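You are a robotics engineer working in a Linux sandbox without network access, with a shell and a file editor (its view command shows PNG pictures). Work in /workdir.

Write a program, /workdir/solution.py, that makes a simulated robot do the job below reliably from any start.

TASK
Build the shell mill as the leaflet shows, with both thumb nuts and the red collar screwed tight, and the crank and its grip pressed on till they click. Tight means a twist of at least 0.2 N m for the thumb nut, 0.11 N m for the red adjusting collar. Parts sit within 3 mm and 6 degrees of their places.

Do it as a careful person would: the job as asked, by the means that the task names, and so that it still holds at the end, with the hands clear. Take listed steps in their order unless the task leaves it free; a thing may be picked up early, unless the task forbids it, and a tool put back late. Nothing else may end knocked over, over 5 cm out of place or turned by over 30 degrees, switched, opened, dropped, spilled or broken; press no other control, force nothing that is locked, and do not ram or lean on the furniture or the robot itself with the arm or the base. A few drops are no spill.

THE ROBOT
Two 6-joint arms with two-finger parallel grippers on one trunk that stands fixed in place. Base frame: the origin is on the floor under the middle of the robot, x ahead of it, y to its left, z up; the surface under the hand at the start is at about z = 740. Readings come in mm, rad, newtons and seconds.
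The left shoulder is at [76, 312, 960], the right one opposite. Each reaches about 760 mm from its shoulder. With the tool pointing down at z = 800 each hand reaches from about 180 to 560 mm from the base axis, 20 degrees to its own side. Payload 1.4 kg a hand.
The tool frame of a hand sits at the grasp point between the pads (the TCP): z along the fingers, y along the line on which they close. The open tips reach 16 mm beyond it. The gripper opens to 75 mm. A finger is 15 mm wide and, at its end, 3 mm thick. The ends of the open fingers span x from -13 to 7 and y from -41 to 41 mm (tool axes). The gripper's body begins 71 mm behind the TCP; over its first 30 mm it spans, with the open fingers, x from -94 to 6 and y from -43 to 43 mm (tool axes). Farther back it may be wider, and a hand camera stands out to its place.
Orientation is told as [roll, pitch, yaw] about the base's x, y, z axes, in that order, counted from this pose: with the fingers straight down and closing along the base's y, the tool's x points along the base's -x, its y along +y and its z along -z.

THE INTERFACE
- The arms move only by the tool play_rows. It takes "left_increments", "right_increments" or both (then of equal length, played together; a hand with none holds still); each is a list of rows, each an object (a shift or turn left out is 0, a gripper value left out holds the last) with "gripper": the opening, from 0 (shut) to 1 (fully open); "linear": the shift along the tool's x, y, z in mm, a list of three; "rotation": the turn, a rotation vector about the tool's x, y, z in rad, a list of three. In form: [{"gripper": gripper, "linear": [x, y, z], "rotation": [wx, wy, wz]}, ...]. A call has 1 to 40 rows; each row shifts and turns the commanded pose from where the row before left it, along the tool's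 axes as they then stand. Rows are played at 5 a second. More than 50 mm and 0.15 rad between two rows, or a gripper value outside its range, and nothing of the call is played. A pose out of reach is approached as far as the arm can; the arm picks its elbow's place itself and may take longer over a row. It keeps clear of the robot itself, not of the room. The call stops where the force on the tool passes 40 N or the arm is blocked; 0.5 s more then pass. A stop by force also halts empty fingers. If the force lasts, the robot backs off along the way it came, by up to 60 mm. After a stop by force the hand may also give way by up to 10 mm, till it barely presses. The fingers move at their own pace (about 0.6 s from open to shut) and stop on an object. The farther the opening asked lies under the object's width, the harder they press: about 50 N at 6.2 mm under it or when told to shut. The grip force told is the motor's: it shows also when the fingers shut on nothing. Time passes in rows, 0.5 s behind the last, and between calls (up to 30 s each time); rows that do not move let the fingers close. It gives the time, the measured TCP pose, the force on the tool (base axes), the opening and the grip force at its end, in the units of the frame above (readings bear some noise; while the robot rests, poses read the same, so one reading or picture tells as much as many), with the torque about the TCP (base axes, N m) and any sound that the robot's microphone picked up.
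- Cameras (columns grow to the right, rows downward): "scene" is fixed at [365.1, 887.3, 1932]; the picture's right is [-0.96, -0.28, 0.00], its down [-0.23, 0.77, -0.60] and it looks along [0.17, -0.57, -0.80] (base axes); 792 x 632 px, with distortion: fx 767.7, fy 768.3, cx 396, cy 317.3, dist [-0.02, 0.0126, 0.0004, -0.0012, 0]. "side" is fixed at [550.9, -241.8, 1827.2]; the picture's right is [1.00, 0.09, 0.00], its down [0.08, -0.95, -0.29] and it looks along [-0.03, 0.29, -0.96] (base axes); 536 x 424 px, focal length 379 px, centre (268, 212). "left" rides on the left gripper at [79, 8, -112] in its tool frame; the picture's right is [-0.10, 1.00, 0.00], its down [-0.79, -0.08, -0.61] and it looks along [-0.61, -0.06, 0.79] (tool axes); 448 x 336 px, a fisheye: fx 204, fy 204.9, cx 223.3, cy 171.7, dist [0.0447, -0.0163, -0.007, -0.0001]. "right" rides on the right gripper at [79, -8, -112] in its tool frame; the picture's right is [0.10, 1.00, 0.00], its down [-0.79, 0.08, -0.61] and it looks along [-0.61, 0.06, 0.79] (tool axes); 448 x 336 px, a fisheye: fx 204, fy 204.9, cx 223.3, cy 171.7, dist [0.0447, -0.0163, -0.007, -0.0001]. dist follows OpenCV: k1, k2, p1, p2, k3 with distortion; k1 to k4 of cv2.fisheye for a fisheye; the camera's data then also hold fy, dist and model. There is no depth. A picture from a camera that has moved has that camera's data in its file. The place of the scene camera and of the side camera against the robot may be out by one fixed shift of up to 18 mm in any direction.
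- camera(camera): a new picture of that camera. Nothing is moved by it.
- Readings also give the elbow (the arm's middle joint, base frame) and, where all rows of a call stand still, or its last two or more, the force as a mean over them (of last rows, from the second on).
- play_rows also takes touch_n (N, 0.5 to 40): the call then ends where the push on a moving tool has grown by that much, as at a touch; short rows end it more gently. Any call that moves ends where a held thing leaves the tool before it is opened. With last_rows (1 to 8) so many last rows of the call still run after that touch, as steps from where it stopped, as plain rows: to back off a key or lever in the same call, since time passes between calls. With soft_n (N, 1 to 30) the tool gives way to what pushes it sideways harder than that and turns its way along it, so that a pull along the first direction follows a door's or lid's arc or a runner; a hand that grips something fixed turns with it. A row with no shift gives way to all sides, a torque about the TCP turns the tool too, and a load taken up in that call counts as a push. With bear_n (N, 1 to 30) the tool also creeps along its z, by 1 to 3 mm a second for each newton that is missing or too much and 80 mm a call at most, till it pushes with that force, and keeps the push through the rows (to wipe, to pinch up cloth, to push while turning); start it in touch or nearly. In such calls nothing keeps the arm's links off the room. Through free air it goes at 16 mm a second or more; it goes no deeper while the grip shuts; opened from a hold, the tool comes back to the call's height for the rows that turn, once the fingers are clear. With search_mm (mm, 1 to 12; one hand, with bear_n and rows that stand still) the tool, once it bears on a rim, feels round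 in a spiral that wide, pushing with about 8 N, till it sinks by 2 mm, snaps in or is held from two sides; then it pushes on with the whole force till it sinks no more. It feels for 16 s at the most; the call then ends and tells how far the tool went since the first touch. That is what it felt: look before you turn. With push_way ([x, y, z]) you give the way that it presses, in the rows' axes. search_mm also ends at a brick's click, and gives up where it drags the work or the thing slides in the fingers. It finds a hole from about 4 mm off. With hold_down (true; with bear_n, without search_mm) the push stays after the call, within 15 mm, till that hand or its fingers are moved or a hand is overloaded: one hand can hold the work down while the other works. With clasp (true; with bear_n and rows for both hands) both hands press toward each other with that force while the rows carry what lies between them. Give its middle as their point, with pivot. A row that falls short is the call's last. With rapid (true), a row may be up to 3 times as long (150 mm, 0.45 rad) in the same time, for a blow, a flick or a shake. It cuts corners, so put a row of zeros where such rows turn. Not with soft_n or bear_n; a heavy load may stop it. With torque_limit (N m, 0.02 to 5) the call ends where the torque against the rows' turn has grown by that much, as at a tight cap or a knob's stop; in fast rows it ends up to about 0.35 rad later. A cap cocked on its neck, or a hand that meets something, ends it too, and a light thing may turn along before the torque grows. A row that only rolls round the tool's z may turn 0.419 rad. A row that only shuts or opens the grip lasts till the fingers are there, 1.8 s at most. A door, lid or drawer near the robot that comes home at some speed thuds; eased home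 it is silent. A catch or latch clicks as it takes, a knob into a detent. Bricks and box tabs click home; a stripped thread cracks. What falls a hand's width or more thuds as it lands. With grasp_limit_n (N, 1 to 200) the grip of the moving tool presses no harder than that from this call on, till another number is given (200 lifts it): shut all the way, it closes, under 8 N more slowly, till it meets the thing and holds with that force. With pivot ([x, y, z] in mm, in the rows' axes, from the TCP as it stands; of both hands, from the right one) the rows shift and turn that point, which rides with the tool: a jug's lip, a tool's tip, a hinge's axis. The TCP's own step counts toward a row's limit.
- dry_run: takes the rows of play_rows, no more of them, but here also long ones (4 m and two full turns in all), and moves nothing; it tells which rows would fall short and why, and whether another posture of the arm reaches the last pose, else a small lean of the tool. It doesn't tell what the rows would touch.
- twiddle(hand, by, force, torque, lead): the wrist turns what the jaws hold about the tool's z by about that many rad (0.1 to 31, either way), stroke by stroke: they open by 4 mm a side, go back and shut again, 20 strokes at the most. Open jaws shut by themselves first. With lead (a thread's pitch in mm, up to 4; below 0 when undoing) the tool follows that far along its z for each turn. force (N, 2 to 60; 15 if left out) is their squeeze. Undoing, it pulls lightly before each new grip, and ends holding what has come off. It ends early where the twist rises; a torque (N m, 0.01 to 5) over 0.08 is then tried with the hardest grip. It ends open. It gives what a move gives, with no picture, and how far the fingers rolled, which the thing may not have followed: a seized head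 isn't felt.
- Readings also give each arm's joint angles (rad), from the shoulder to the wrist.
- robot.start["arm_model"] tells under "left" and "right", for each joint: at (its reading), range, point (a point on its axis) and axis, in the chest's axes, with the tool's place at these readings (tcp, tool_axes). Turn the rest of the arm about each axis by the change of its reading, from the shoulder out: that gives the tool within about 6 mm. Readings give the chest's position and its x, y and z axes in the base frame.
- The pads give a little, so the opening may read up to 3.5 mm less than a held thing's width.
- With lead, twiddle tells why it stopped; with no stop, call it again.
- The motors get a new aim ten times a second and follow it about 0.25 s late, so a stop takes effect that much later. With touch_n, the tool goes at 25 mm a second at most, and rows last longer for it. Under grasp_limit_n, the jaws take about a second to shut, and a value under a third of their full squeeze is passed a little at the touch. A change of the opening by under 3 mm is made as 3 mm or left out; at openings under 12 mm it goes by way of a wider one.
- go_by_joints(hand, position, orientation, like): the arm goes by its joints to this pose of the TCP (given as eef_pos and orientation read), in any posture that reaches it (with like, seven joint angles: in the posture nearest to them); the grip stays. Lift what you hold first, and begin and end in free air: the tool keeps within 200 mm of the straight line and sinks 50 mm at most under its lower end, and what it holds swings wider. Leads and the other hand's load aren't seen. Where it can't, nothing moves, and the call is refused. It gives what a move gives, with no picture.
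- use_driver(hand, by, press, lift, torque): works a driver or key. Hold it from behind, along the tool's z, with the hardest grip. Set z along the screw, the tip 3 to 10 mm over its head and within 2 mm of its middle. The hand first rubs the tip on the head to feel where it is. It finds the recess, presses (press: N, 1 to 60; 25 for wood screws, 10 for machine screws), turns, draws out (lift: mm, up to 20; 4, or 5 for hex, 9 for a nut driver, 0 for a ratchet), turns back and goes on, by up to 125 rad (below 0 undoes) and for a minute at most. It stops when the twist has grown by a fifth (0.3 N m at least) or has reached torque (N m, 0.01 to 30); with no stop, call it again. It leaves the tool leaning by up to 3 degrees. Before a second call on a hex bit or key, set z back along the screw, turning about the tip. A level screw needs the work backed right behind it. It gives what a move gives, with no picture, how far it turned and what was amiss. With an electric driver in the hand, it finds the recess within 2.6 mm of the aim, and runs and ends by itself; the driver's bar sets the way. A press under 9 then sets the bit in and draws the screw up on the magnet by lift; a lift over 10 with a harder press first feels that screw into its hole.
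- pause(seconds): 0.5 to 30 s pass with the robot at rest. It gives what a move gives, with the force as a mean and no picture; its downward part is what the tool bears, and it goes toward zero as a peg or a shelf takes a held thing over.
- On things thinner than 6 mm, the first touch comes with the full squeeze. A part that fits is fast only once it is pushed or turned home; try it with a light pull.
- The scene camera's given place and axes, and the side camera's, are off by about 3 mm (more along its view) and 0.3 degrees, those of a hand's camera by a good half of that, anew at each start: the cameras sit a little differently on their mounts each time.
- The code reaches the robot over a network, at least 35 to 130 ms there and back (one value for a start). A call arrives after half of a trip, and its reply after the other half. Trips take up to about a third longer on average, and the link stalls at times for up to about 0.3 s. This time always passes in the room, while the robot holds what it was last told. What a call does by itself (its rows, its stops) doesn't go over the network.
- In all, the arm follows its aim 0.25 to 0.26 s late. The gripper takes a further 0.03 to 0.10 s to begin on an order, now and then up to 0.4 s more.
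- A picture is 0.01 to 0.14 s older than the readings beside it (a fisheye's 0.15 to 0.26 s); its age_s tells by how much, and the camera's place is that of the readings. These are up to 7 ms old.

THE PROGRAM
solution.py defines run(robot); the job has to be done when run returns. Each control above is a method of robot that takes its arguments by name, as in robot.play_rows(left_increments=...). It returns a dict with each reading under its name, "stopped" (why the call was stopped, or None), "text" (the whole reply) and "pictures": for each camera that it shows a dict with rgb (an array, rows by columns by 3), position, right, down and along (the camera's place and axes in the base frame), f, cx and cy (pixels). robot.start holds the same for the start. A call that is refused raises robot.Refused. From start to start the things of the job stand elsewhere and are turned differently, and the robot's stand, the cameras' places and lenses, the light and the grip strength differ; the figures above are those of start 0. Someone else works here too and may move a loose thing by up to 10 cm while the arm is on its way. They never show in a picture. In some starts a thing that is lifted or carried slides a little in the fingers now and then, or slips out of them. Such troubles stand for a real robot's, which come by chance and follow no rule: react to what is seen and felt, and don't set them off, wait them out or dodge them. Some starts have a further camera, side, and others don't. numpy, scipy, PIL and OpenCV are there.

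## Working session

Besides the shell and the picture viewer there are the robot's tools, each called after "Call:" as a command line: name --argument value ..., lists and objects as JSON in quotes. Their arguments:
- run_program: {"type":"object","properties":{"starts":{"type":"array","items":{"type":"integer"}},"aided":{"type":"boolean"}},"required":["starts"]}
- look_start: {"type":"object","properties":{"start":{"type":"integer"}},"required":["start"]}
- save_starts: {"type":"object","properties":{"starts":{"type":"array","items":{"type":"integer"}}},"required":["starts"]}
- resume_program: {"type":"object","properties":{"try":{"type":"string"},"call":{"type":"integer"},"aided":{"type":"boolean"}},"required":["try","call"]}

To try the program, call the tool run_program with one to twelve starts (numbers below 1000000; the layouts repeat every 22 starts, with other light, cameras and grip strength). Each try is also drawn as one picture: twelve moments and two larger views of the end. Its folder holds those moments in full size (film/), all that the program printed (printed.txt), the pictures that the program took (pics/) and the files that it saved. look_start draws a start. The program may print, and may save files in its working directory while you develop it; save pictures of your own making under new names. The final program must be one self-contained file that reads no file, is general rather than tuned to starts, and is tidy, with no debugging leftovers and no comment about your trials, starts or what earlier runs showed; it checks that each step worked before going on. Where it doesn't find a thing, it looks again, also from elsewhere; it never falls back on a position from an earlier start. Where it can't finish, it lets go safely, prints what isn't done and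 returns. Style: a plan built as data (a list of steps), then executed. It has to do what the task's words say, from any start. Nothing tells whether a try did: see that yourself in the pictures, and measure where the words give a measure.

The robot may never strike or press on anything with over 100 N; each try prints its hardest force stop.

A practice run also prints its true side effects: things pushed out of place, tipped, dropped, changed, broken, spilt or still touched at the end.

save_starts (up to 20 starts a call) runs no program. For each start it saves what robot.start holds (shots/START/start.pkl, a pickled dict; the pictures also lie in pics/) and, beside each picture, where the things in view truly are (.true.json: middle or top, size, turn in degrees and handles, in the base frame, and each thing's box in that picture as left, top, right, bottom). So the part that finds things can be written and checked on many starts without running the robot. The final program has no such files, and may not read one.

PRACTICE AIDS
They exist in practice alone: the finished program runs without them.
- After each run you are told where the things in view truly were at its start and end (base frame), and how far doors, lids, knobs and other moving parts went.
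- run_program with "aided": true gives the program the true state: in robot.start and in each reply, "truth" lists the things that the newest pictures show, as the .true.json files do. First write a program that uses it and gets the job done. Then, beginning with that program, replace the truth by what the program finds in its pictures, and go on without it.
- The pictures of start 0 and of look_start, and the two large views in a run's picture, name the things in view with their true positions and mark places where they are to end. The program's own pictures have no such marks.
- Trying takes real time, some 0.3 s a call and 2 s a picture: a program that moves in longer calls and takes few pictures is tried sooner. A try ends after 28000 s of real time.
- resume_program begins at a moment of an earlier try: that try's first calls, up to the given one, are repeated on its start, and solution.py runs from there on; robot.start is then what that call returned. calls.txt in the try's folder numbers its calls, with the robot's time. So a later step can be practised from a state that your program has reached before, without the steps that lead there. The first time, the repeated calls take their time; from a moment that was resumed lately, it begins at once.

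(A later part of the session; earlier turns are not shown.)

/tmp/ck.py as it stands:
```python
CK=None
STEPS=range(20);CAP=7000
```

```bash
cd /workdir && cat src/fit.py; cat src/run.py
```

```text
# ---------------------------------------------------------------- fitting parts to the mill

STAGE, RUN_UP = 15.0, 16.0
SHADOW = 145.0  # half the width of the strip behind the mill that the built mill shuts off
HARDEST_PUSH = 34.0
WRIST_FRICTION = 0.21  # how much of a twist reading (N m) may be the joints' own friction
HEADINGS = np.arange(120, -121, -5) * DEGREE


@dataclass
class Gate:
    """A narrow place on a part's way: where its origin is then, in the frame of a guide, and how far off it may be."""
    guide: str
    point: tuple
    leeway: float = 1.1


@dataclass
class Step:
    """A step of the leaflet: the skill that does it, the part, and its seat in the mill's frame.

    slack is how far short of its seat the part may be let go, travel how far it is pushed or screwed after it is
    set on, lead its thread's pitch, and twist what makes it tight (N m)."""
    skill: str
    part: str
    seat: tuple
    gates: tuple
    slack: float = 0.0
    travel: float = 0.0
    lead: float = 0.0
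    twist: float = 0.0


def sits(place, seat, travel):
    """Tells whether a pose is that of a seat, or lies up to travel above it."""
    off = inverse(seat) @ place
    return norm(off[:3, 3] - UP * np.clip(off[2, 3], 0, travel)) < 3 and lean_of(off) < (8 if travel else 5)


class Fitter(Bench):
    """Fits parts to the mill with one hand while the other hand's camera watches from the side."""

    def seat_of(self, step):
        return self.mill.pose @ pose(position=step.seat)

    def gate_pose(self, gate, seat):
        return pose(seat[:3, :3], apply(self.named(gate.guide).pose, gate.point))

    def post_watcher(self, arm, places, rise=0.45):
        """Brings the other hand's camera to where it shows the held part in all these poses, from the side."""
        body, watcher = arm.held, self.other(arm)
        self.shut_jaws(watcher)
        ahead = unit((body.middle - arm.camera[:3, 3]) * [1, 1, 0])
        points = apply(places, [*body.shape.skin[::1 + len(body.shape.skin) // 10], *circle(1, 1)]).reshape(-1, 3)
        space = Space(self, watcher, other_joints=[arm.joints, *arm.joints_at(places @ inverse(body.local))])
        self.travel(watcher, space.viewpoints(points, lambda offsets: norm(offsets) / 90 + 3 * (
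            unit(offsets * [1, 1, 0]) @ ahead) ** 2 + 4.5 * rise * abs(unit(offsets)[:, 2] - rise))[:6])

    def observe(self, arm, guide=None):
        """Finds the held part with both cameras, and a guide that can lean or swing."""
        views = [self.look(name) for name in self.arms]
        self.check_mill(views)
        if arm.held:
            self.track(arm, views)
        if guide in self.parts:
            body = self.parts[guide]
            if guide == "spindle":
                body.put(self.mill.pose @ pose(position=SPINDLE_SEAT), tilt=1.5, level=0.4, height=0.3)
            body.doubt(level=0.3, yaw=4.0)
            self.lock(views, [body])
            print(f"  guide", apply(inverse(self.mill.pose) @ body.pose, (0, 0, 146 * (guide == "spindle"))))  #DEV
        return views

    def advance(self, arm, place, back, pace):
        """Moves the held part to a pose in short stages, till it is there or sticks; gives by how much it misses."""
        body = arm.held
        length = (body.pose - place)[:3, 3] @ back
        for left in np.linspace(length, 0, 2 + int(abs(length) / STAGE))[1:]:
            self.steer(arm, shifted(place, back * left), pace=pace, free=False)
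            if (body.pose - place)[:3, 3] @ back > left + 4:
                break
        return (body.pose - place)[:3, 3]

    def ease_in(self, arm, place, back, pace, forces):
        """Advances the held part; where it sticks, pushes it on and toward its line. Tells if it got there."""
        body = arm.held
        for force in (*forces, None):
            miss = self.advance(arm, place, back, pace)
            print("  sink", miss, turn_vector(body.pose @ inverse(place)) / DEGREE)  #DEV
            if miss @ back < 3.5 or force is None:
                return miss @ back < 3.5
            aside = miss - back * (miss @ back)
            arm.exert(shifted(place, back * (miss @ back - 2)) @ inverse(body.local), [0.4, 0.8, 1, 1, 0.6, 0.3],
                      force=-force * (back + 0.4 * aside / max(norm(aside), 1.5)))
            print("  bore", (body.pose - place)[:3, 3])  #DEV

    def shake_free(self, arm, back):
        """Eases the grip for a moment, so that a part that binds can line itself up with its guide."""
        arm.set_gap(0.0, grasp_limit_n=3 + 25 * arm.load)
        arm.exert(arm.tool, [1, 1, 0], force=-back)
        print("  eased", arm.gap, arm.reply[arm.name + "_finger_force"])  #DEV
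        arm.set_gap(0.0, grasp_limit_n=FULL_SQUEEZE)

    def pass_gate(self, arm, gate, seat, back):
        """Lines the held part up before a gate and moves it through: by turns from a standstill and with a run-up."""
        body, run_up = arm.held, False
        for leeway in gate.leeway + np.linspace(0, 1.2, 8):
            place = self.gate_pose(gate, seat)
            if (body.pose - place)[:3, 3] @ back < 10:
                self.steer(arm, shifted(place, back * RUN_UP), free=False)
            self.steer(arm, shifted(place, back * 5), pace=3.0)
            self.observe(arm, gate.guide)
            place = self.gate_pose(gate, seat)
            print("  gate miss", (body.pose - place)[:3, 3], turn_vector(body.pose @ inverse(seat)) / DEGREE, run_up)  #DEV
            if norm(np.cross((body.pose - place)[:3, 3], back)) > leeway:
                continue
            beyond = shifted(place, -back * min(8.0, (place - seat)[:3, 3] @ back))
            if run_up:
                self.steer(arm, shifted(place, back * RUN_UP), free=False)
                self.steer(arm, beyond, pace=3.0, free=False)
            if self.ease_in(arm, beyond, back, 2.0, () if gate.guide == "spindle" else (2.5,)):
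                return
            run_up = not run_up
        raise Setback(f"the {body.name} doesn't go on")

    def insert(self, arm, gates, place, way, short=0.0):
        """Takes the held part along a way and through its gates to a pose, or till it is a little short of that."""
        body, back, entry, first = arm.held, unit(way), shifted(place, way), self.gate_pose(gates[0], place)
        self.carry(arm, shifted(entry, UP * 25 * (1 - back[2])))
        self.post_watcher(arm, np.array([shifted(first, 8 * back), first, shifted(place, back * short)]))
        self.observe(arm, gates[0].guide)
        try:
            for gate in gates:
                self.pass_gate(arm, gate, place, back)
            if not self.named(gates[0].guide).fitted:
                place = shifted(place, (self.gate_pose(gates[0], place) - first)[:3, 3])
            if not self.ease_in(arm, shifted(place, back * short), back, 5.0, (2.5, 2.5)):
                self.shake_free(arm, back)
                self.ease_in(arm, shifted(place, back * short), back, 5.0, (2.5, 4.0))
            print("  lowered", (inverse(self.mill.pose) @ body.pose)[:3, 3], "short", short)  #DEV
            if (body.pose - place)[:3, 3] @ back > short + 6:
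                raise Setback(f"the {body.name} sticks short of its place")
        except Setback:
            if arm.held:
                self.advance(arm, entry, -back, 6.0)
            raise

    def bring(self, step, goal, keep_clear=()):
        """Fetches a step's part and takes it through the gates to a stop; gives the move that did it."""
        move = self.fetch(self.parts[step.part], [goal], keep_clear)
        self.insert(move.arm, step.gates, move.place, goal.way, move.short)
        return move

    def way_down(self, step):
        """The stop where a step's part comes to rest, with a way that begins above all that stands under it."""
        rest = shifted(self.seat_of(step), UP * step.travel)
        over_gate = (self.gate_pose(step.gates[0], rest) - rest)[2, 3] + 20
        return Stop(rest, UP * max(over_gate, self.headroom(self.parts[step.part], rest)), step.slack, fussy=True)

    def check_seat(self, body, seat, views, travel=0.0):
        """Makes sure that the views show a part on its seat, or up to travel above it; then it counts as fitted."""
        body.score = self.lock(views, [body])[body]
        print("  seated", (inverse(self.mill.pose) @ body.pose)[:3, 3], turn_vector(inverse(seat) @ body.pose) / DEGREE, round(body.score, 2))  #DEV
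        if body.score < SUPPORTED or not sits(body.pose, seat, travel):
            body.put(None)
            raise Setback(f"the {body.name} doesn't sit in its place")
        body.hand_to(self.mill)

    def leave(self, arm, rest, travel=0.0):
        """Lets go of a part and checks that it comes to rest as it should, up to travel above its seat."""
        body = arm.held
        try:
            self.let_go(arm, 5 * UP - 25 * arm.tool[:3, 2])
        finally:
            body.put(None)
        views = self.observe(arm)
        body.put(rest, level=1.0, height=1.5 + travel / 5, yaw=4.0, tilt=1.5)
        self.check_seat(body, shifted(rest, -UP * travel), views, travel)
        self.park(self.other(arm))

    @contextmanager
    def holding(self, body, move, seat):
        """Holds a part that the mill bears, and whatever happens leaves it there."""
        self.take(body, move)
        move.arm.lag.take_load(0.0)
        try:
            yield
        finally:
            if move.arm.held:
                self.leave(move.arm, seat)

    def find_on_mill(self, step):
        """Looks for a part on its seat and on its way there; it stays unknown if it isn't seen."""
        body, seat = self.parts[step.part], self.seat_of(step)
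        way = (self.gate_pose(step.gates[0], seat) - seat)[:3, 3]
        places = shifted(seat, np.outer(np.arange(0, norm(way) + 4, 3), unit(way)))
        points, views = apply(places, [body.pivot])[:, 0], []
        for arm in self.arms.values():
            self.shut_jaws(arm)
            views += [self.view(arm, points, lambda offsets: norm(offsets) / 90 + 4 * abs(unit(offsets)[:, 2] - rise))
                      for rise in (0.7, 0.3)]
        self.check_mill(views)
        doubt = spreads(tilt=4, yaw=6, level=2, height=2)
        fits = [refine(views, body.shape, place, self.things, doubt) for place in places]
        print("  on mill", np.array([support for _, support in fits]))  #DEV
        place, body.score = max(fits, key=lambda fit: fit[1])
        if body.score > 0.33:
            body.put(place, level=1.0, height=1.0, yaw=3.0, tilt=2.0)
            if sits(place, seat, step.travel) and step.skill != "gather":
                body.hand_to(self.mill)
            print("  found", (inverse(self.mill.pose) @ place)[:3, 3], turn_vector(inverse(seat) @ place) / DEGREE, body.fitted)  #DEV

    def recover(self, step):
        """After a setback: frees the hands, and looks on the mill for a part that was last seen there."""
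        self.unsettle()
        self.free_hands()
        body, middle = self.parts[step.part], self.mill.middle
        view = self.view(self.nearer_arm(middle), [middle], lambda offsets: norm(offsets - [-200, 0, 200]) / 50)
        self.check_mill([view])
        if body.lost and norm((body.last_seen - self.seat_of(step)[:3, 3])[:2]) < 60:
            self.find_on_mill(step)

    def perform(self, step):
        getattr(self, step.skill)(step)
        if step.travel:
            self.unsettle()

    def lower(self, step):
        """Brings a part down to where it rests."""
        if not self.parts[step.part].fitted:
            move = self.bring(step, self.way_down(step))
            self.leave(move.arm, move.place, step.travel)

    def stow(self, arm):
        """Stands the held spindle or brush back in its holder."""
        body, spot = arm.held, HOLDERS[arm.held.name]
        places = self.sockets.pose @ pose(position=spot) @ body.kind.likenesses
        joints = arm.joints_at(places @ inverse(body.local))
        costs = strain(arm, joints) + strain(arm, arm.joints_at(shifted(places, UP * 40) @ inverse(body.local)))
        tried = np.isfinite(costs)
        self.park(self.other(arm))
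        room = Space(self, arm, [body]).room(joints[tried], arm.gap + SPARE_GAP)
        costs[tried] += abs(joints[tried, 4] - 1.57) - room / 4
        self.insert(arm, [Gate("sockets", spot + UP * 18, 1.5)], places[costs.argmin()], UP * 40)
        self.leave(arm, places[costs.argmin()])
        body.hand_to(None)

    def set_aside(self, arm):
        if arm.held.name in HOLDERS and lean_of(arm.held.pose) < 30 and self.setbacks < 5:
            self.stow(arm)
        else:
            super().set_aside(arm)

    def lanes(self, body):
        """Stops for the spindle in the bore of a part, whose ways tow the part to where it is easy to take."""
        router, skin = Router(self, body), apply(body.pose, body.shape.skin)
        hook = pose(position=apply(body.pose, UP * max(body.shape.skin[:, 2].max() - 13, 3)))
        lanes, radius = [], norm(body.shape.skin[:, :2]).max()
        for x, y in itertools.product(BOARD[1, 0] + radius + np.array([10, 35]), (-240, -200, -160, 160, 200, 240)):
            way = (apply(self.plank.pose, [x, y, 0]) - hook[:3, 3]) * [1, 1, 0]
            swept = (skin + np.linspace(0.1, 1, 20)[:, None, None] * way).reshape(-1, 3)
            if router.spaces[0].tree.query(swept)[0].min() > 6 and self.open_air(swept + 12 * UP).min() > 0:
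                lanes.append(Stop(hook, way, cost=router.hardship(shifted(body.pose, way)) + norm(way) / 100))
        return lanes

    def tow(self, body, lanes):
        """Puts the spindle's tip in the bore of a part and draws the part out from behind the mill."""
        move = self.fetch(self.parts["spindle"], lanes)
        arm, entry = move.arm, shifted(move.place, UP * 30)
        self.carry(arm, entry)
        self.post_watcher(arm, np.array([entry, shifted(entry, -UP * 15)]), rise=0.9)
        self.observe(arm, body.name)
        gate, depth = Gate(body.name, UP * (body.shape.skin[:, 2].max() + 1), 1.2), (move.place - body.pose)[2, 3]
        self.insert(arm, [gate], pose(entry[:3, :3], apply(body.pose, UP * depth)), UP * 30)
        self.park(self.other(arm))
        goal = shifted(arm.held.pose, move.stop.way)
        body.put(shifted(body.pose, move.stop.way), level=3.0, yaw=20.0, tilt=0.3, height=0.3)
        self.steer(arm, goal, pace=6.0, free=False)
        print("  towed", (arm.held.pose - goal)[:3, 3])  #DEV
        self.steer(arm, shifted(arm.held.pose, UP * 30), pace=4.0)
        self.track(arm, [self.look(arm.name)])
        self.stow(arm)

    def is_hidden(self, body):
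        x, y, _ = apply(inverse(self.plank.pose), body.middle)
        return x > BOARD[1, 0] and abs(y) < SHADOW

    def gather(self, step):
        """Brings the parts that lie behind the mill nearer while it is still bare; leaves those that won't come."""
        hidden = [body for body in self.things if self.is_hidden(body) and self.setbacks < 6]
        for body in reversed(hidden) if self.setbacks % 2 else hidden:
            self.confirm(body)
            hard = Router(self, body).hardship(body.pose) > 1.5
            bored = body.shape.distance(np.outer(np.arange(7.7, 40, 4), UP)).min() > 4 and lean_of(body.pose) < 8
            lanes = self.lanes(body) if hard and bored else []
            print("  gather", body.name, hard, [(lane.way[:2].round(), round(lane.cost, 1)) for lane in lanes])  #DEV
            if lanes:
                self.tow(body, lanes)
                self.confirm(body)
            else:
                self.move_to_free_spot(body)
            if self.is_hidden(body):
                raise Setback(f"the {body.name} still lies behind the mill")

    def swing_of(self, body):
        """How far the crank or its grip is swung round the spindle from where it belongs."""
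        x, y, _ = apply(inverse(self.mill.pose) @ body.pose, 2 * body.pivot)
        return math.atan2(x, -y)

    def true_up(self, arm):
        """Swings the held crank or grip round the spindle to where it belongs."""
        self.post_watcher(arm, arm.held.pose[None])
        goal = arm.tool
        for _ in range(5):
            self.observe(arm)
            swing = self.swing_of(arm.held)
            print("  swing", round(swing / DEGREE, 1), (inverse(self.mill.pose) @ arm.held.pose)[:3, 3])  #DEV
            if abs(swing) < 0.015:
                break
            goal = turned(goal, -UP * np.clip(swing, -0.15, 0.15), self.mill.pose[:3, 3])
            arm.glide(goal, pace=3.0, free=False)

    def push_home(self, arm):
        """Pushes the held part down in ever harder pulses till it clicks."""
        body, might, arm.clicks = arm.held, min(HARDEST_PUSH, arm.might(arm.joints)), 0
        for force in (*np.minimum((14, 24, 28, 31, 34, 34), might), might + 4, might + 8):
            if arm.held and not body.clicked:
                ramp = np.linspace(1 / force, 1, 2 + int(force / (7 if force <= might else 15)))
                with suppress(Setback):
                    arm.exert(arm.tool, [*ramp, *ramp[::-1], 0], force=-force * UP)
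                body.clicked = arm.clicks > 0
                print("  press", force, body.clicked, arm.held and (inverse(self.mill.pose) @ body.pose)[:3, 3])  #DEV

    def press(self, step):
        """Sets a part on its pin, takes it in the firmest hold and pushes it home."""
        self.lower(step)
        body, seat = self.parts[step.part], self.seat_of(step)
        stop = Stop(body.pose, UP * 30, push=HARDEST_PUSH)
        move = Router(self, body).first_move(stop, [stop], list)
        with self.holding(body, move, seat):
            self.push_home(move.arm)
            if not (body.clicked and move.arm.held):
                raise Setback(f"the {body.name} doesn't click home")
            self.true_up(move.arm)
        if abs(self.swing_of(body)) > 0.033:
            raise Setback(f"the {body.name} has swung aside")

    def slide(self, step):
        """Sets the drawer into its opening, then takes it by the knob and slides it home."""
        body, seat, back = self.parts[step.part], self.seat_of(step), -self.mill.pose[:3, 0]
        rest, gate = shifted(seat, back * step.travel), self.gate_pose(step.gates[0], seat)
        goal = Stop(shifted(rest, UP * (gate - rest)[2, 3]), back * ((gate - rest)[:3, 3] @ back + 16), slack=1.0)
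        if not body.known or norm(np.cross((body.pose - seat)[:3, 3], back)) > 5:
            swept = self.clear_way(body, shifted(goal.place, np.outer([0, 0.5, 1], goal.way)))
            arm = self.bring(step, goal, [swept]).arm
            self.steer(arm, shifted(rest, -UP), pace=2.0, free=False)
            self.let_go(arm, UP * 35)
            body.put(rest, level=2.0, yaw=2.0, tilt=0.3, height=0.3)
            self.park(self.other(arm))
        self.confirm(body)
        move = Router(self, body).first_move(Stop(body.pose, UP * 35), [Stop(seat, back * step.travel)], list)
        with self.holding(body, move, seat):
            self.ease_in(move.arm, shifted(seat, -8 * back), back, 5.0, [4.0])
            self.steer(move.arm, shifted(body.pose, -back), free=False)

    def screw(self, step):
        """Sets a part on its thread and runs it down; if the step names a twist, also tightens it."""
        self.lower(step)
        body, turner = self.parts[step.part], Turner(self, step)
        turner.run_down()
        self.let_go(turner.arm, 5 * UP - 25 * turner.arm.tool[:3, 2])
        self.unsettle()
        body.doubt(height=2.0, tilt=1.0, level=0.5)
        views = [self.look(turner.arm.name)]
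        self.check_seat(body, self.seat_of(step), views)


class Turner:
    """Screws a part down an upright thread, stroke by stroke, with the arm that can swing farthest round it."""

    def __init__(self, world, step):
        self.world, self.step, self.body = world, step, world.parts[step.part]
        self.bite = Bite(self.body.kind.bites[0].point + 2.2 * UP, self.body.kind.bites[0].width)
        strokes = [stroke for arm in world.arms.values() for stroke in self.strokes(arm)]
        if not strokes:
            raise Setback(f"no hand can turn the {step.part}")
        self.arm, self.pitch, self.first, self.last = max(strokes, key=lambda stroke: stroke[2] - stroke[3] - stroke[1])
        self.heading = (self.first + self.last) / 2
        print("  stroke", self.arm.name, self.pitch / DEGREE, self.first / DEGREE, self.last / DEGREE)  #DEV

    def strokes(self, arm):
        """The swings that an arm has reach and room for: the arm, the hand's pitch, its first and last heading."""
        space = Space(self.world, arm, [self.body], [self.world.other(arm).home])
        for pitch in np.radians([35, 40, 45, 50, 55]):
            tools = self.seat @ self.bite.tools(HEADINGS, np.full_like(HEADINGS, pitch))
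            fits = np.max([strain(arm, arm.joints_at(shifted(tools, UP * height))) for height in (0, 10)], 0) < 1
            if fits.any():
                fits[fits] = space.room(arm.joints_at(tools[fits]), self.bite.width + SPARE_GAP) > 3
            for first, end in np.flatnonzero(np.diff(fits, prepend=False, append=False)).reshape(-1, 2):
                yield arm, pitch, HEADINGS[first] - 0.1, HEADINGS[end - 1] + 0.1

    @property
    def seat(self):
        return self.world.seat_of(self.step)

    @property
    def height(self):
        return (self.body.pose - self.seat)[2, 3]

    @property
    def twist(self):
        return self.arm.reply[self.arm.name + "_wrist_torque"][2]

    def swing(self, heading, hump=0.0, **options):
        shares = np.sin(np.linspace(0, math.pi / 2, 3 + int(abs(heading - self.heading) / 0.2))[1:]) ** 2
        headings, self.heading = self.heading + (heading - self.heading) * shares, heading
        tools = self.body.pose @ self.bite.tools(headings, np.full_like(headings, self.pitch))
        self.arm.follow(self.arm.joints_at(shifted(tools, np.outer(shares < 1, UP * hump))), rapid=True, **options)

    def reach_round(self, heading):
        """Opens the jaws and swings them round the part to a new heading."""
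        self.arm.set_gap(self.bite.width + SPARE_GAP)
        self.swing(heading, hump=4.0)
        if norm((self.arm.tool - self.body.pose @ self.bite.tools(heading, self.pitch))[:3, 3]) > 6:
            raise Setback(f"the hand is caught on its way round the {self.body.name}")

    def turns_freely(self, pieces):
        """Makes a stroke in a light grip; ends it where the part resists or slips between the jaws."""
        self.arm.set_gap(0.0, grasp_limit_n=10)
        for index, heading in enumerate(np.linspace(self.heading, self.last, pieces + 1)[1:]):
            gap = self.arm.gap
            try:
                self.swing(heading, free=False)
            except Setback:
                x, y, _ = (inverse(self.body.pose) @ self.arm.tool)[:3, 1]
                self.heading = math.atan2(-x, y)
                return False
            print("   piece", self.twist, self.arm.gap, (self.arm.tool - self.body.pose @ self.bite.tools(heading, self.pitch))[:3, 3])  #DEV
            if self.twist > 0.2 or (index and abs(self.arm.gap - gap) > 0.45):
                return False
        return True

    def tighten(self, wish):
        """Twists the part ever harder in a firm grip, till it withstands a twist; gives the twists felt."""
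        arm, felt = self.arm, [0.0]
        self.reach_round(0.7 * self.first + 0.3 * self.last)
        arm.set_gap(0.0, grasp_limit_n=FULL_SQUEEZE)
        start, effort, angle = arm.tool, 1.8 * wish, 0.0
        while min(felt[-2:]) < wish and len(felt) < 20 and self.heading + angle > self.last - 0.12:
            arm.exert(turned(start, UP * angle, self.seat[:3, 3]), [1, 1], twist=-UP * effort)
            before, angle = angle, turn_vector(arm.tool @ inverse(start))[2]
            felt.append(self.twist)
            print("   tighten", round(effort, 2), self.twist, round(angle / DEGREE, 1), arm.gap, arm.reply[arm.name + "_wrist_force"])  #DEV
            if abs(angle - before) < 0.035:
                effort = np.clip(effort + 1.2 * (wish + 0.06 - self.twist), effort, 4 * wish)
        self.heading += angle
        arm.exert(turned(start, UP * angle, self.seat[:3, 3]), [0])
        return felt

    def run_down(self):
        """Turns the part till it is tight, or with no twist asked till it is at the height of its seat."""
        arm, body, step, snug = self.arm, self.body, self.step, False
        sink, wish = step.lead * (self.first - self.last) / (2 * math.pi), step.twist + WRIST_FRICTION
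        body.put(shifted(self.seat, UP * self.height), level=0.3, height=0.5)
        self.world.reach_for(arm, body, self.bite.tools(self.heading, self.pitch), self.bite.width)
        for count in range(8 + int(1.5 * self.height / sink)):
            if not snug:
                self.reach_round(self.first)
                near = self.height < 2.2
                if near or count % 3 == 0:
                    body.doubt(height=0.6)
                    self.world.lock([self.world.look(arm.name)], [body])
                    print("  height", count, round(self.height, 2), (arm.tool - body.pose @ self.bite.tools(self.heading, self.pitch))[:3, 3], arm.reply["t"])  #DEV
                if not step.twist and self.height < 0.9:
                    return
                if self.turns_freely(3 if near and step.twist else 1) or not near:
                    body.local = shifted(body.local, -UP * sink)
                    continue
            felt = self.tighten(wish) if step.twist else [wish]
            if min(felt[-2:]) >= wish:
                return
            snug = np.median(felt[-5:]) > WRIST_FRICTION
        raise Setback(f"the {body.name} doesn't come tight")


# ---------------------------------------------------------------- the plan

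SPINDLE_SEAT = (0, 0, 61.3)
ON_SPINDLE = Gate("spindle", (0, 0, 146))
ON_STUDS = Gate("base", (0, 0, STUD_TOP))
LEFT_STUD, RIGHT_STUD = (Gate("base", (0, side * STUD_Y, STUD_TOP)) for side in (1, -1))
ATTEMPTS = 12

PLAN = [
    Step("slide", "drawer", (-18.5, 0, 7.5), [Gate("base", (-107, 0, 12.5), 1.4)], travel=55),
    Step("gather", "spindle", HOLDERS["spindle"], [Gate("sockets", HOLDERS["spindle"] + UP * 18)]),
    Step("lower", "foot", (0, 0, 58), [Gate("base", (0, 0, 68))], slack=6),
    Step("lower", "spindle", SPINDLE_SEAT, [Gate("foot", (0, 0, 20), 1.5)], slack=3),
    Step("lower", "sweeper", (0, 0, 82), [ON_SPINDLE], slack=50),
    Step("lower", "cone", (0, 0, 94), [ON_SPINDLE], slack=50),
    Step("lower", "worm", (0, 0, 118), [ON_SPINDLE], slack=50),
    Step("lower", "housing", (0, 0, 68), [ON_STUDS], slack=50),
    Step("lower", "ring", (0, 0, 94), [Gate("housing", (0, 0, 32), 1.5)], slack=10),
    Step("lower", "hopper", (0, 0, 120), [Gate("base", (0, 0, STUD_TOP - 29))], slack=10),
    Step("lower", "guard", (0, 0, 143.5), [ON_SPINDLE], slack=30),
    Step("lower", "bridge", (0, 0, 160), [Gate("spindle", (0, 0, 146), 3.0), ON_STUDS], slack=10),
    Step("lower", "top", (0, 0, 166), [ON_SPINDLE, Gate("bridge", (0, 0, 20))], slack=6),
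    Step("screw", "left nut", (0, STUD_Y, 170), [LEFT_STUD], travel=8, lead=1.25),
    Step("screw", "right nut", (0, -STUD_Y, 170), [RIGHT_STUD], travel=8, lead=1.25, twist=0.2),
    Step("screw", "left nut", (0, STUD_Y, 170), [LEFT_STUD], travel=8, lead=1.25, twist=0.2),
    Step("screw", "collar", (0, 0, 172), [Gate("bridge", (0, 0, 29))], travel=4.5, lead=1.75, twist=0.11),
    Step("press", "crank", (0, 0, 196.5), [Gate("collar", (0, 0, 35))], travel=2.5),
    Step("lower", "brush", (*CUP, 8), [Gate("base", (*CUP, 29))], slack=6),
    Step("press", "grip", (0, -73.5, 202), [Gate("crank", (0, -73.5, 22))], travel=3),
]


def persevere(fitter, action, remedy):
    """Tries an action, and after each setback a remedy and then the action again; tells if it worked."""
    for fitter.setbacks in range(ATTEMPTS):
        try:
            if fitter.setbacks:
                remedy()
            action()
            return True
        except Exception as trouble:  # a refused call or a failed fit counts too: the hands must still be freed
            print("Setback:", trouble)
            trouble_log(fitter)  #DEV
    return False


def run(robot):
    fitter, left = Fitter(robot, dict.fromkeys(step.part for step in PLAN)), list(PLAN)
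    if persevere(fitter, fitter.prepare, lambda: None):
        while left and persevere(fitter, lambda: fitter.perform(left[0]), lambda: fitter.recover(left[0])):
            left.pop(0)
        persevere(fitter, fitter.free_hands, lambda: None)
    print("Not done: " + ", ".join(f"{step.skill} ({step.part})" for step in left) if left else "The mill is built.")
```

```bash
cd /workdir && cat go.sh dq.sh q.sh; cat exp12.py; ls runs | tail -30; sed -n 1,80p dev.py
```

```text
#!/bin/sh
# go.sh exp.py "steps" cap [run tag]: dev build, optionally resuming from a checkpoint
cd /workdir
if [ -n "$4" ]; then d=runs/$4; echo "CK='/workdir/$d/ck_$5.pkl'" > /tmp/ck.py; python3 -c "import pickle;print('$d call',pickle.load(open('$d/ck_$5.pkl','rb'))['call'])"; else echo "CK=None" > /tmp/ck.py; fi
echo "STEPS=$2;CAP=$3" >> /tmp/ck.py
./mk.sh dev.py /tmp/ck.py $1
#!/bin/sh
for d in runs/$1_*; do echo; echo "== $d"; grep -E "DROP|Setback|found|GAVE|CRASH|shove|STOPPED|TEXT|  move" $d/log.txt | grep -v "on purpose" | awk '/DROP/{on=$3; if($3=="left"||$3=="right") on="nut"; printf "\n%s %s h%s:",$1,on,$NF;next} /  move/{if(on)printf " m";next} on{sub(/^\[[0-9]*\] /,"");sub(/Setback: /,"");sub(/found [a-z ]*:/,"");sub(/no grasp brings the .* to its place/,"NOGRASP");printf " | %s",substr($0,1,70)}'; done; echo
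#!/bin/sh
# q.sh run: setbacks of all starts
for d in runs/$1_*; do echo "== $d"; grep -E "Setback|   at |GAVE|CRASH|STOPPED|TEXT|Error" $d/log.txt | sed -e 's/; the commanded pose.*//' -e 's/Setback: //' | awk '/   at /{sub(/.*   at (perform )?/,"");printf " @%s",$0;next}{printf "\n%s",$0}' | cut -c1-170 | uniq -f1 -c | sed 's/^ *1 //;s/^ *//' | grep -v '^$'; done
DROPPED=set();_carry=Bench.carry;RG=np.random.default_rng()
def carry(w,arm,place):
    b=arm.held
    if b.name in DROPPED or FOCUS[0]!=b.name or FOCUS[1]=='gather' or b.name=='drawer': return _carry(w,arm,place)
    DROPPED.add(b.name)
    def arrive(path):
        n=int(RG.integers(4,7));_p=arm.play
        def play(rows,*a,**k):
            del arm.play
            rows[max(0,len(rows)-2)]['gripper']=min(1,(arm.gap+10)/75);return arm.play(rows,*a,**k)
        arm.play=play;arm.follow(path[:n],free=False)
        print('DROP',b.name,n,'height %.0f'%(apply(b.pose,b.shape.skin)[:,2].min()-w.plank.pose[2,3]))
        b.put(None);arm.hold(None);arm.set_gap(arm.gap);raise Setback('dropped on purpose '+b.name)
    arm.arrive=arrive
    try: _carry(w,arm,place)
    finally: del arm.arrive
Bench.carry=carry
FOCUS.append(None)
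NAMES=[k for k in KINDS if k!='nut']+['left nut','right nut']
class Cap(Exception): pass
def trouble_log(w):
    import sys
    print('   at',' '.join(f'{f.name}' for f in traceback.extract_tb(sys.exc_info()[2])[2:]))
    checkpoint(w,f'f{NC[0]}')
    if max(a.reply['t'] for a in w.arms.values())>CAP: raise Cap()
def run(robot):
    w=begin(robot,Fitter,NAMES,CK)
    try:
        if CK or persevere(w,w.prepare,lambda:None):
            for i in STEPS:
                s=PLAN[i];FOCUS[:]=s.part,s.skill;checkpoint(w,str(i))
                if not persevere(w,lambda:w.perform(s),lambda:w.recover(s)):
                    print('GAVE UP',s.part)
                    if not persevere(w,w.free_hands,lambda:None) or s.part not in('drawer','brush','guard','sweeper','worm','top'): break
            persevere(w,w.free_hands,lambda:None)
    except Exception: print('CRASH',traceback.format_exc()[-900:])
    checkpoint(w,'end');finish()
043_start1011
044_start1009
045_start44
046_start56
047_start2002
047_start2003
047_start2004
047_start2005
047_start2006
047_start2007
047_start2008
047_start2009
047_start2010
047_start2011
048_start2012
048_start2013
048_start2014
048_start2015
048_start2016
048_start2017
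048_start2018
048_start2019
048_start2020
048_start2021
048_start2022
048_start2023
049_start2005
049_start2009
049_start2014
049_start2020
import pickle,builtins,traceback
np.set_printoptions(precision=2,suppress=True,linewidth=200,legacy='1.25')
LOG=open('log.txt','w');NC=[0];PICS=[];NP=[0]
def print(*a,**k): builtins.print(f"[{NC[0]}]",*a,**k,file=LOG,flush=True)
def crop(v,c,half,n=300,pts=()):
    c=np.array(c);o=v.pose[:3,3];a=unit(c-o);r=unit(np.cross(a,UP)) if abs(a[2])<.97 else unit(np.cross(a,[1,0,0]));d=np.cross(a,r)
    g=np.linspace(-half,half,n);P=c+g[None,:,None]*r+g[:,None,None]*d
    uv=v.project(P).astype('f');im=cv2.remap(v.rgb,uv[...,0],uv[...,1],cv2.INTER_CUBIC)[...,::-1].copy()
    for P in pts:
        Q=(P-o)/((P-o)@a)[:,None]*np.linalg.norm(c-o)
        for u in (np.c_[Q@r,Q@d]/half+1)/2*(n-1):
            if abs(u).max()<5000: cv2.circle(im,tuple(int(x*8) for x in u),4,(255,255,0),-1,cv2.LINE_AA,3)
    return im
class Rb:
    def __init__(s,r): s.r=r;s.start=r.start;s.Refused=r.Refused
    def __getattr__(s,n):
        def f(**k):
            o=getattr(s.r,n)(**k);NC[0]+=1
            if o.get('stopped'): print('STOPPED',o['stopped'])
            for l in o['text'].split('\n'):
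                if n!='camera' and l and not l.startswith(('t:','left_','right_','chest ','left joints allow','right joints allow','stop')): print('TEXT',l)
            return o
        return f
FOCUS=[None];TRACE=[];REC=[]
_snap=World.snap
def flush(w):
    while PICS:
        v,n,mot=PICS.pop(0)
        if v.name in SIDE and np.allclose(mot,w.arms[v.name].motors): v.pose=w.cameras[v.name].camera
        REC.append(dict(call=n,name=v.name,pose=v.pose,things={b.name:b.pose for b in w.things},focus=FOCUS[0],tools={h:(a.tool,a.gap) for h,a in w.arms.items()}))
def snap(w,name):
    v=_snap(w,name);PICS.append((v,NC[0],w.arms[name].motors.copy() if name in SIDE else 0));return v
World.snap=snap
WW=[None];_play=Arm.play
def play(a,*x,**k): flush(WW[0]);return _play(a,*x,**k)
Arm.play=play
def hp(t): return f"h{math.atan2(-t[0,1],t[1,1])/DEGREE:.0f} p{math.atan2(-t[2,0],-t[2,2])/DEGREE:.0f}"
_fm=Router.first_move
def fm(s,*a,**k):
    t=time.process_time();m=_fm(s,*a,**k);print('  move',m.arm.name,m.bite.point,'from',apply(inverse(s.world.mill.pose),s.body.middle).round(),hp(s.body.pose@m.grasp),'to',(inverse(s.world.mill.pose)@m.place)[:3,3].round(),hp(m.place@m.grasp),'short',m.short,'cpu %.1f'%(time.process_time()-t));return m
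Router.first_move=fm
def checkpoint(w,tag):
    flush(w);nm=lambda b:b and b.name
    S=dict(call=NC[0],cov=w.belief.cov,world={k:v for k,v in vars(w).items() if k not in('robot','belief','arms','cameras','mill','plank','parts','sockets')},
      bodies=[{k:(nm(v) if k=='holder' else v) for k,v in vars(b).items() if k not in('belief','kind','shape')} for b in w.belief.members if isinstance(b,Body)],
      arms={h:{k:(nm(v) if k=='held' else (v.values,v.belief.cov,v.anchor.local) if k=='lag' else v) for k,v in vars(a).items() if k not in('robot','world','belief','lens','fingers','error','reply','bite')} for h,a in w.arms.items()},cams=list(w.cameras),pics=PIC0[0])
    pickle.dump(S,open(f'ck_{tag.replace(" ","_")}.pkl','wb'));print('CHECKPOINT',tag,'t',max(a.reply['t'] for a in w.arms.values()),'cpu %.0f'%time.process_time())
PIC0=[None]
def begin(robot,cls,names,ck=None):
    rb=Rb(robot)
    if ck:
        S=pickle.load(open(ck,'rb'));rb.start={**robot.start,'pictures':S['pics']};NC[0]=S['call']
        if 'left_eef_pos' not in rb.start: rb.start={**rb.pause(seconds=.5),'pictures':S['pics']}
    PIC0[0]={k:{**p,'rgb':np.zeros(p['rgb'].shape[:2]+(0,),'u1')} for k,p in rb.start['pictures'].items()}
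    w=WW[0]=cls(rb,names)
    if ck:
        w.belief.cov=S['cov'];vars(w).update(S['world'])
        for b,d in zip([b for b in w.belief.members if isinstance(b,Body)],S['bodies']): vars(b).update(d);b.holder=d['holder'] and {**w.arms,'base':w.mill}[d['holder']]
        if not w.sockets.known:
            w.belief.cov=block_diag(w.belief.cov,np.zeros((6,6)));w.sockets.put(w.mill.pose)
        for b in w.parts.values():
            if vars(b).pop('fitted',0) and not b.holder: b.hand_to(w.mill)
        for h,a in w.arms.items():
            d=dict(S['arms'][h]);a.values[:]=d.pop('values');L=d.pop('lag')
            if 'aim' in d: L=(L[0],block_diag(L[1],np.zeros((6,6))),d.pop('aim'))
            a.lag.values,a.lag.belief.cov,a.lag.anchor.local=L;vars(a).update(d);a.held=d['held'] and w.parts[d['held']];a.refresh()
    return w
def finish():
    flush(WW[0]);pickle.dump(REC,open('rec.pkl','wb'));pickle.dump(TRACE,open('trace.pkl','wb'))
```

```bash
cd /workdir && sed -n 1,140p src/parts.py; grep -n "class Body" -A95 src/belief.py src/sight.py | cut -d- -f3- | head -130
```

```text
# ---------------------------------------------------------------- the kit
# A part's frame has its origin in the middle of its underside and its long axis along y.
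# The mill's frame lies on its axis, on the board's top; the board's frame is where the mill's is at first.

BOARD = np.array([[-235.0, -441.0], [85.0, 441.0]])
PLATE = np.array([[-89.0, -90.0], [65.0, 90.0]])
BOARD_THICKNESS, PLATE_THICKNESS = 9.0, 7.0
STUD_Y, STUD_TOP = 58.0, 188.0
LEAFLET_LEAN = 0.42
CUP = (-73.0, -74.0)
HOLDERS = {"spindle": (25.0, 145.0, 0.0), "brush": (-15.0, 370.0, 0.0)}


def tube(paint, inner, outer, bottom, top, at=(0.0, 0.0, 0.0)):
    return Lathe(paint, [(inner, bottom), (outer, bottom), (outer, top), (inner, top)], at)


def ears(paint, root, bottom, top):
    """Two arms with the lugs that go over the studs."""
    return [solid for s in (-1, 1) for solid in (block(paint, (-8, 8), (s * root, s * 52), (bottom, top)),
                                                 tube(paint, 4.5, 10.5, bottom, top, (0, s * STUD_Y, 0)))]


@dataclass
class Bite:
    """Where the jaws may take a part: a point between them, the width there, and the headings that fit.

    graze is how far the finger tips may ride up on the part as they shut; endwise jaws shut along its z."""
    point: tuple
    width: float
    headings: tuple = tuple(range(0, 360, 10))
    cost: float = 0.0
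    depth: float = 5.5
    graze: float = 0.0
    endwise: bool = False

    def tools(self, heading, pitch):
        """Tool poses in the part's frame, with the finger tips a depth beyond the point."""
        anchor = np.stack([3.2 * abs(np.sin(2 * pitch)), 0 * pitch, 0 * pitch + 16 - self.depth], -1)
        return pose(attitude(heading, pitch) @ yawed(self.endwise * math.pi / 2), self.point) @ pose(position=-anchor)


@dataclass(eq=False)
class Kind:
    """A kind of part: its solids, how often it repeats in a turn (0 if round), its mass in kg and its bites."""
    solids: list
    repeats: int
    mass: float = 0.0
    bites: list = field(default_factory=list)
    step: float = 1.5

    @cached_property
    def shape(self):
        return Shape(self.solids, self.step)

    @cached_property
    def likenesses(self):
        """The turns that leave the part as it is."""
        count = self.repeats or 36
        return pose(yawed(2 * math.pi * np.arange(count) / count))

    @cached_property
    def rests(self):
        """The attitudes in which the part lies still on a level top, the upright one first."""
        planes, centre = ConvexHull(self.shape.skin).equations, self.shape.skin.mean(0)
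        depths = planes[:, :3] @ centre + planes[:, 3]
        feet = centre - depths[:, None] * planes[:, :3]
        steady = (feet @ planes[:, :3].T + planes[:, 3]).max(1) < 1e-3
        downs = [-UP]
        for down in planes[steady, :3][np.argsort(-depths[steady])]:
            if (self.likenesses[:, :3, :3] @ down @ np.transpose(downs)).max() < (0.9 if self.repeats else 0.8):
                downs.append(down)
        return [turn([0, math.acos(np.clip(-z, -1, 1)), 0]) @ yawed(-math.atan2(y + 0.0, x + 0.0) * (self.repeats > 0))
                for x, y, z in downs]


MILL = Kind([
    block("grey", *PLATE.T, (0, PLATE_THICKNESS)), block("brown", (-54, 54), (-74, 74), (56, 68)),
    *[block("brown", (-49.5, 50), (s * 44, s * 62), (7, 56)) for s in (-1, 1)],
    *[Lathe("steel", [(0, 68), (4, 68), (4, STUD_TOP - 4), (2, STUD_TOP), (0, STUD_TOP)], (0, s * STUD_Y, 0))
      for s in (-1, 1)],
    tube("grey", 6.5, 11, 7, 29, (*CUP, 0)), tube("dark", 0, 24, 68, 68.2), tube("grey", 8, 12, 68, 68.4)], 1)
SOCKETS = Kind([tube("brown", 4.5, 12, 0, 16, HOLDERS["spindle"]),
                tube("brown", 6.5, 14.5, 0, 20, HOLDERS["brush"])], 1)
PLANK = Kind([block("board", *BOARD.T, (-BOARD_THICKNESS, 0))], 1, step=12.0)

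KINDS = {
    "drawer": Kind([
        block("wood", (-39, -31), (-50, 50), (0, 45)), block("wood", (-31, 59), (-42, 42), (0, 4)),
        *[block("wood", (-31, 59), (s * 37, s * 42), (0, 38)) for s in (-1, 1)],
        block("wood", (54, 59), (-42, 42), (0, 38)),
        Lathe("brass", [(0, 0), (4, 0), (4, 12), (11, 12), (11, 18), (8, 20), (0, 20)], (-39, 0, 24),
              turn([0, -math.pi / 2, 0]))], 1, 0.1,
        [Bite((-54, 0, 24), 22, (0,), depth=10), *[Bite((5, s * 39.5, 27), 5, (0, 180), 1.0) for s in (-1, 1)],
         *[Bite((-35, s * 26, 35), 8, (90, 270), 2.0) for s in (-1, 1)], Bite((56.5, 0, 26), 5, (90, 270), 2.0)]),
    "foot": Kind([Lathe("brass", [(0, 0), (6.5, 0), (7.7, 1.2), (7.7, 10), (11, 10), (11, 20), (6, 20), (4.3, 18),
                                  (4.3, 3), (0, 3)])], 0, 0.04, [Bite((0, 0, 16.3), 22)]),
    "spindle": Kind([Lathe("steel", [(0, 0), (2.5, 0), (4, 2), (4, 17), (8, 17), (8, 20), (4, 20), (4, 143), (2, 146),
                                     (0, 146)])], 0, 0.065,
                    [Bite((0, 0, 82), 8, depth=12), Bite((0, 0, 72), 8, cost=2.0, depth=3.5),
                     Bite((0, 0, 131), 8, cost=1.5, depth=10)]),
    "sweeper": Kind([tube("orange", 4.3, 9, 0, 12),
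                     *[block("orange", (-1.4, 1.4), (s * 8, s * 22), (0, 8)) for s in (-1, 1)]], 2, 0.005,
                    [Bite((0, 0, 8.7), 18), Bite((0, 0, 8.5), 44, (0, 180), 1.0),
                     *[Bite(yawed(h * DEGREE) @ (0, s * 6, 4), 30, (h, h + 180), 6.0, depth=3.5, graze=5)
                       for h in (-20, 20) for s in (-1, 1)]]),
    "cone": Kind([Lathe("steel", [(4.3, 0), (18, 0), (18, 7), (11, 24), (4.3, 24)])], 0, 0.125,
                 [Bite((0, 0, 8.3), 36)]),
    "worm": Kind([Lathe("grey", [(4.3, 0), (9, 0), (9, 2), (11.3, 4), (11.3, 20), (9, 22), (9, 24), (4.3, 24)])],
                 0, 0.05, [Bite((0, 0, 11), 23)]),
    "housing": Kind([tube("green", 25, 30, 0, 32), *ears("green", 27, 0, 12)], 2, 0.24, [Bite((0, 0, 21), 60)]),
    "ring": Kind([Lathe("steel", [(20, 0), (23.4, 0), (24.6, 6), (29, 6), (29, 26), (18, 26), (15, 20)])], 0, 0.26,
                 [Bite((0, 0, 17.5), 58)]),
    "hopper": Kind([Lathe("green", [(18, 0), (24, 0), (24.2, 3), (41, 31), (41, 40), (38, 40), (38, 32), (18, 3)]),
                    *ears("green", 39, 29, 40)], 2, 0.08,
                   [*[Bite((0, s * STUD_Y, 32), 21) for s in (-1, 1)],
                    *[Bite((0, s * 53.2, 39.5), 30.5, (0, 180), 1.5) for s in (-1, 1)]]),
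    "guard": Kind([tube("yellow", 4.4, 8, 0, 14), tube("yellow", 25, 28, 0, 3),
                   *[block("yellow", (-1.2, 1.2), (7, 26), (0, 3), k * math.pi / 3) for k in range(6)]], 6, 0.01,
                  [Bite((0, 0, 11.5), 16)]),
    "bridge": Kind([Lathe("grey", [(8, 0), (12.5, 0), (12.5, 10), (12, 10), (12, 20), (8, 20)]),
                    *ears("grey", 9, 0, 10)], 2, 0.16, [Bite((0, 0, 18.5), 24)]),
    "top": Kind([Lathe("white", [(4.3, 0), (7.5, 0), (7.5, 14), (12, 14), (12, 23), (4.3, 23)])], 0, 0.01,
                [Bite((0, 0, 19.7), 24)]),
    "nut": Kind([Lathe("brass", [(4.3, 0), (8.5, 0), (8.5, 4), (13.8, 4), (13.8, 14), (4.3, 14)])], 0, 0.045,
                [Bite((0, 0, 9.5), 27.6)]),
    "collar": Kind([Lathe("red", [(12.5, 0), (19, 0), (19, 22), (4.7, 22), (4.7, 19), (12.5, 19)])], 0, 0.02,
                   [Bite((0, 0, 12), 38)]),
    "crank": Kind([Lathe("grey", [(4.2, 0), (11, 0), (11, 16), (9.5, 18), (0, 18), (0, 12), (4.2, 12)]),
                   block("grey", (-7, 7), (-82, -9), (0.4, 5.5)),
                   Lathe("steel", [(0, 5.5), (4, 5.5), (4, 20), (2.5, 22), (0, 22)], (0, -73.5, 0))], 1, 0.1,
                  [Bite((0, 0, 13.8), 22)]),
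    "grip": Kind([Lathe("wood", [(4.2, 0), (10, 0), (10.5, 15), (13.7, 22), (13, 30), (5, 34), (0, 34), (0, 17),
                                 (4.2, 17)])], 0, 0.01, [Bite((0, 0, 23), 27.4)]),
    "brush": Kind([tube("blue", 0, 6, 0, 58), Lathe("steel", [(0, 58), (6.4, 58), (6.4, 70), (9, 90), (0, 90)])],
                  0, 0.02, [Bite((0, 0, 40), 12, depth=10), Bite((0, 0, 35), 12, cost=2.0, depth=4)]),
}


src/belief.py:65:class Body:
    """A rigid thing; its pose is kept in the frame of its holder (a hand or the mill), or else in the base frame."""

    def __init__(self, belief, name, kind, place=None):
        self.belief, self.name, self.kind = belief, name, kind
        self.shape = kind.shape if kind else None
        self.pivot = self.shape.middle if kind else np.zeros(3)
        self.local, self.holder, self.score, self.last_seen, self.clicked = place, None, 1.0, None, False
        self.slot = belief.enrol(self, np.zeros(6))

    @property
    def known(self):
        return self.local is not None

    @property
    def lost(self):
        return self.last_seen is not None and not self.known

    @property
    def fitted(self):
        return isinstance(self.holder, Body)

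    @property
    def pose(self):
        return self.holder.pose @ self.local if self.holder else self.local

    @property
    def middle(self):
        return apply(self.pose, self.pivot)

    def nudge(self, change):
        if self.known:
            self.local = shifted(turned(self.local, change[:3], apply(self.local, self.pivot)), change[3:])

    def motion(self, point):
        """How the body's turn and the place of a point on it follow from the errors."""
        axes = self.holder.pose[:3, :3].T if self.holder else np.eye(3)
        own = self.belief.widen(self.slot, np.hstack([spin(axes, self.middle, point), slide(axes)]))
        return own + self.holder.motion(point) if self.holder else own

    def doubt(self, keep=1.0, **doubts):
        """Adds doubt about the pose of a body at rest, which tilts about its origin."""
        lever = self.local[:3, :3] @ self.pivot if self.known else np.zeros(3)
        causes = np.hstack([spin(np.eye(3), 0.0, lever), slide(np.eye(3))])
        self.belief.loosen(self.slot, causes * spreads(**doubts), keep)

    def put(self, place, **doubts):
        """Forgets what was believed and starts from this pose in the base frame (None: not known)."""
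        self.last_seen = self.middle if self.known else self.last_seen
        self.holder = self.holder if self.fitted and place is not None else None
        self.local = inverse(self.holder.pose) @ place if self.holder else place
        self.doubt(keep=0.0, **doubts)

    def hand_to(self, holder):
        """From now on the body rides with this holder, or with None stays where it is."""
        place, link = self.pose, self.motion(self.middle)
        if holder:
            back = holder.pose[:3, :3].T
            place, link = inverse(holder.pose) @ place, block_diag(back, back) @ (link - holder.motion(self.middle))
        self.belief.recast(self.slot, link)
        self.local, self.holder = place, holder


# How an arm differs from its readings: each error's expected values and spreads (rad, mm, rad per N m).
ARM_ERRORS = {
    "offset": ([0] * 6, [0.015, 0.012, 0.008, 0.065, 0.02, 0.025]),
    "gain": ([0] * 6, [0.004] * 6),
    "sag": ([0, 6e-4, 3e-4, 6e-3, 7e-3, 0], [0, 6e-4, 6e-4, 6e-3, 6e-3, 6e-3]),
    "lash": ([0.0027, 0, 0, 0, 0, 0], [0.001, 0, 0, 5e-4, 0.001, 0.001]),
    "play": ([0] * 6, [0.0012, 0.001, 0.001, 0.002, 0.002, 0.002]),
    "stand": ([0, 0, 0], [22.0, 16.0, 8.0]),
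    "lean": ([0, -0.013], [0.005, 0.006]),
    "tip": ([1.8, 0, -1.8], [1.5] * 3),
    "lens turn": ([0] * 3, [0.004] * 3),
    "lens shift": ([0] * 3, [1.8] * 3),
}
MID_JOINTS = np.array([0.4, 0.5, 1.7, 0.4, 1.57, 0.0])
LINK_MASSES = np.array([0.0, 1.3, 1.0, 0.45, 0.4, 0.7])


def gravity_torques(hand, joints, load):
    """What the links' weight and a load (kg) at the TCP put on each joint, in N m."""
    points, axes, tool = frames_for(hand, joints)
    hand_points = apply(tool, [[-CRANKED, 0, -150], [-CRANKED, 0, -80], [0, 0, 5]])
    centres = np.concatenate([(points[..., :4, :] + points[..., 1:5, :]) / 2, hand_points], -2)
    borne = np.triu(np.tile(np.append(LINK_MASSES, load), (6, 1)))
    moments = borne @ centres - borne.sum(1)[:, None] * points
    return dot(np.cross(moments, -9.81e-3 * UP), axes)


class ArmModel:
    """Turns an arm's readings into the true pose of its hand and camera."""

    def __init__(self, belief, name, reading, mount):
        self.belief, self.name, self.mount = belief, name, mount
        self.values, doubt = (np.concatenate(column).astype(float) for column in zip(*ARM_ERRORS.values()))
```

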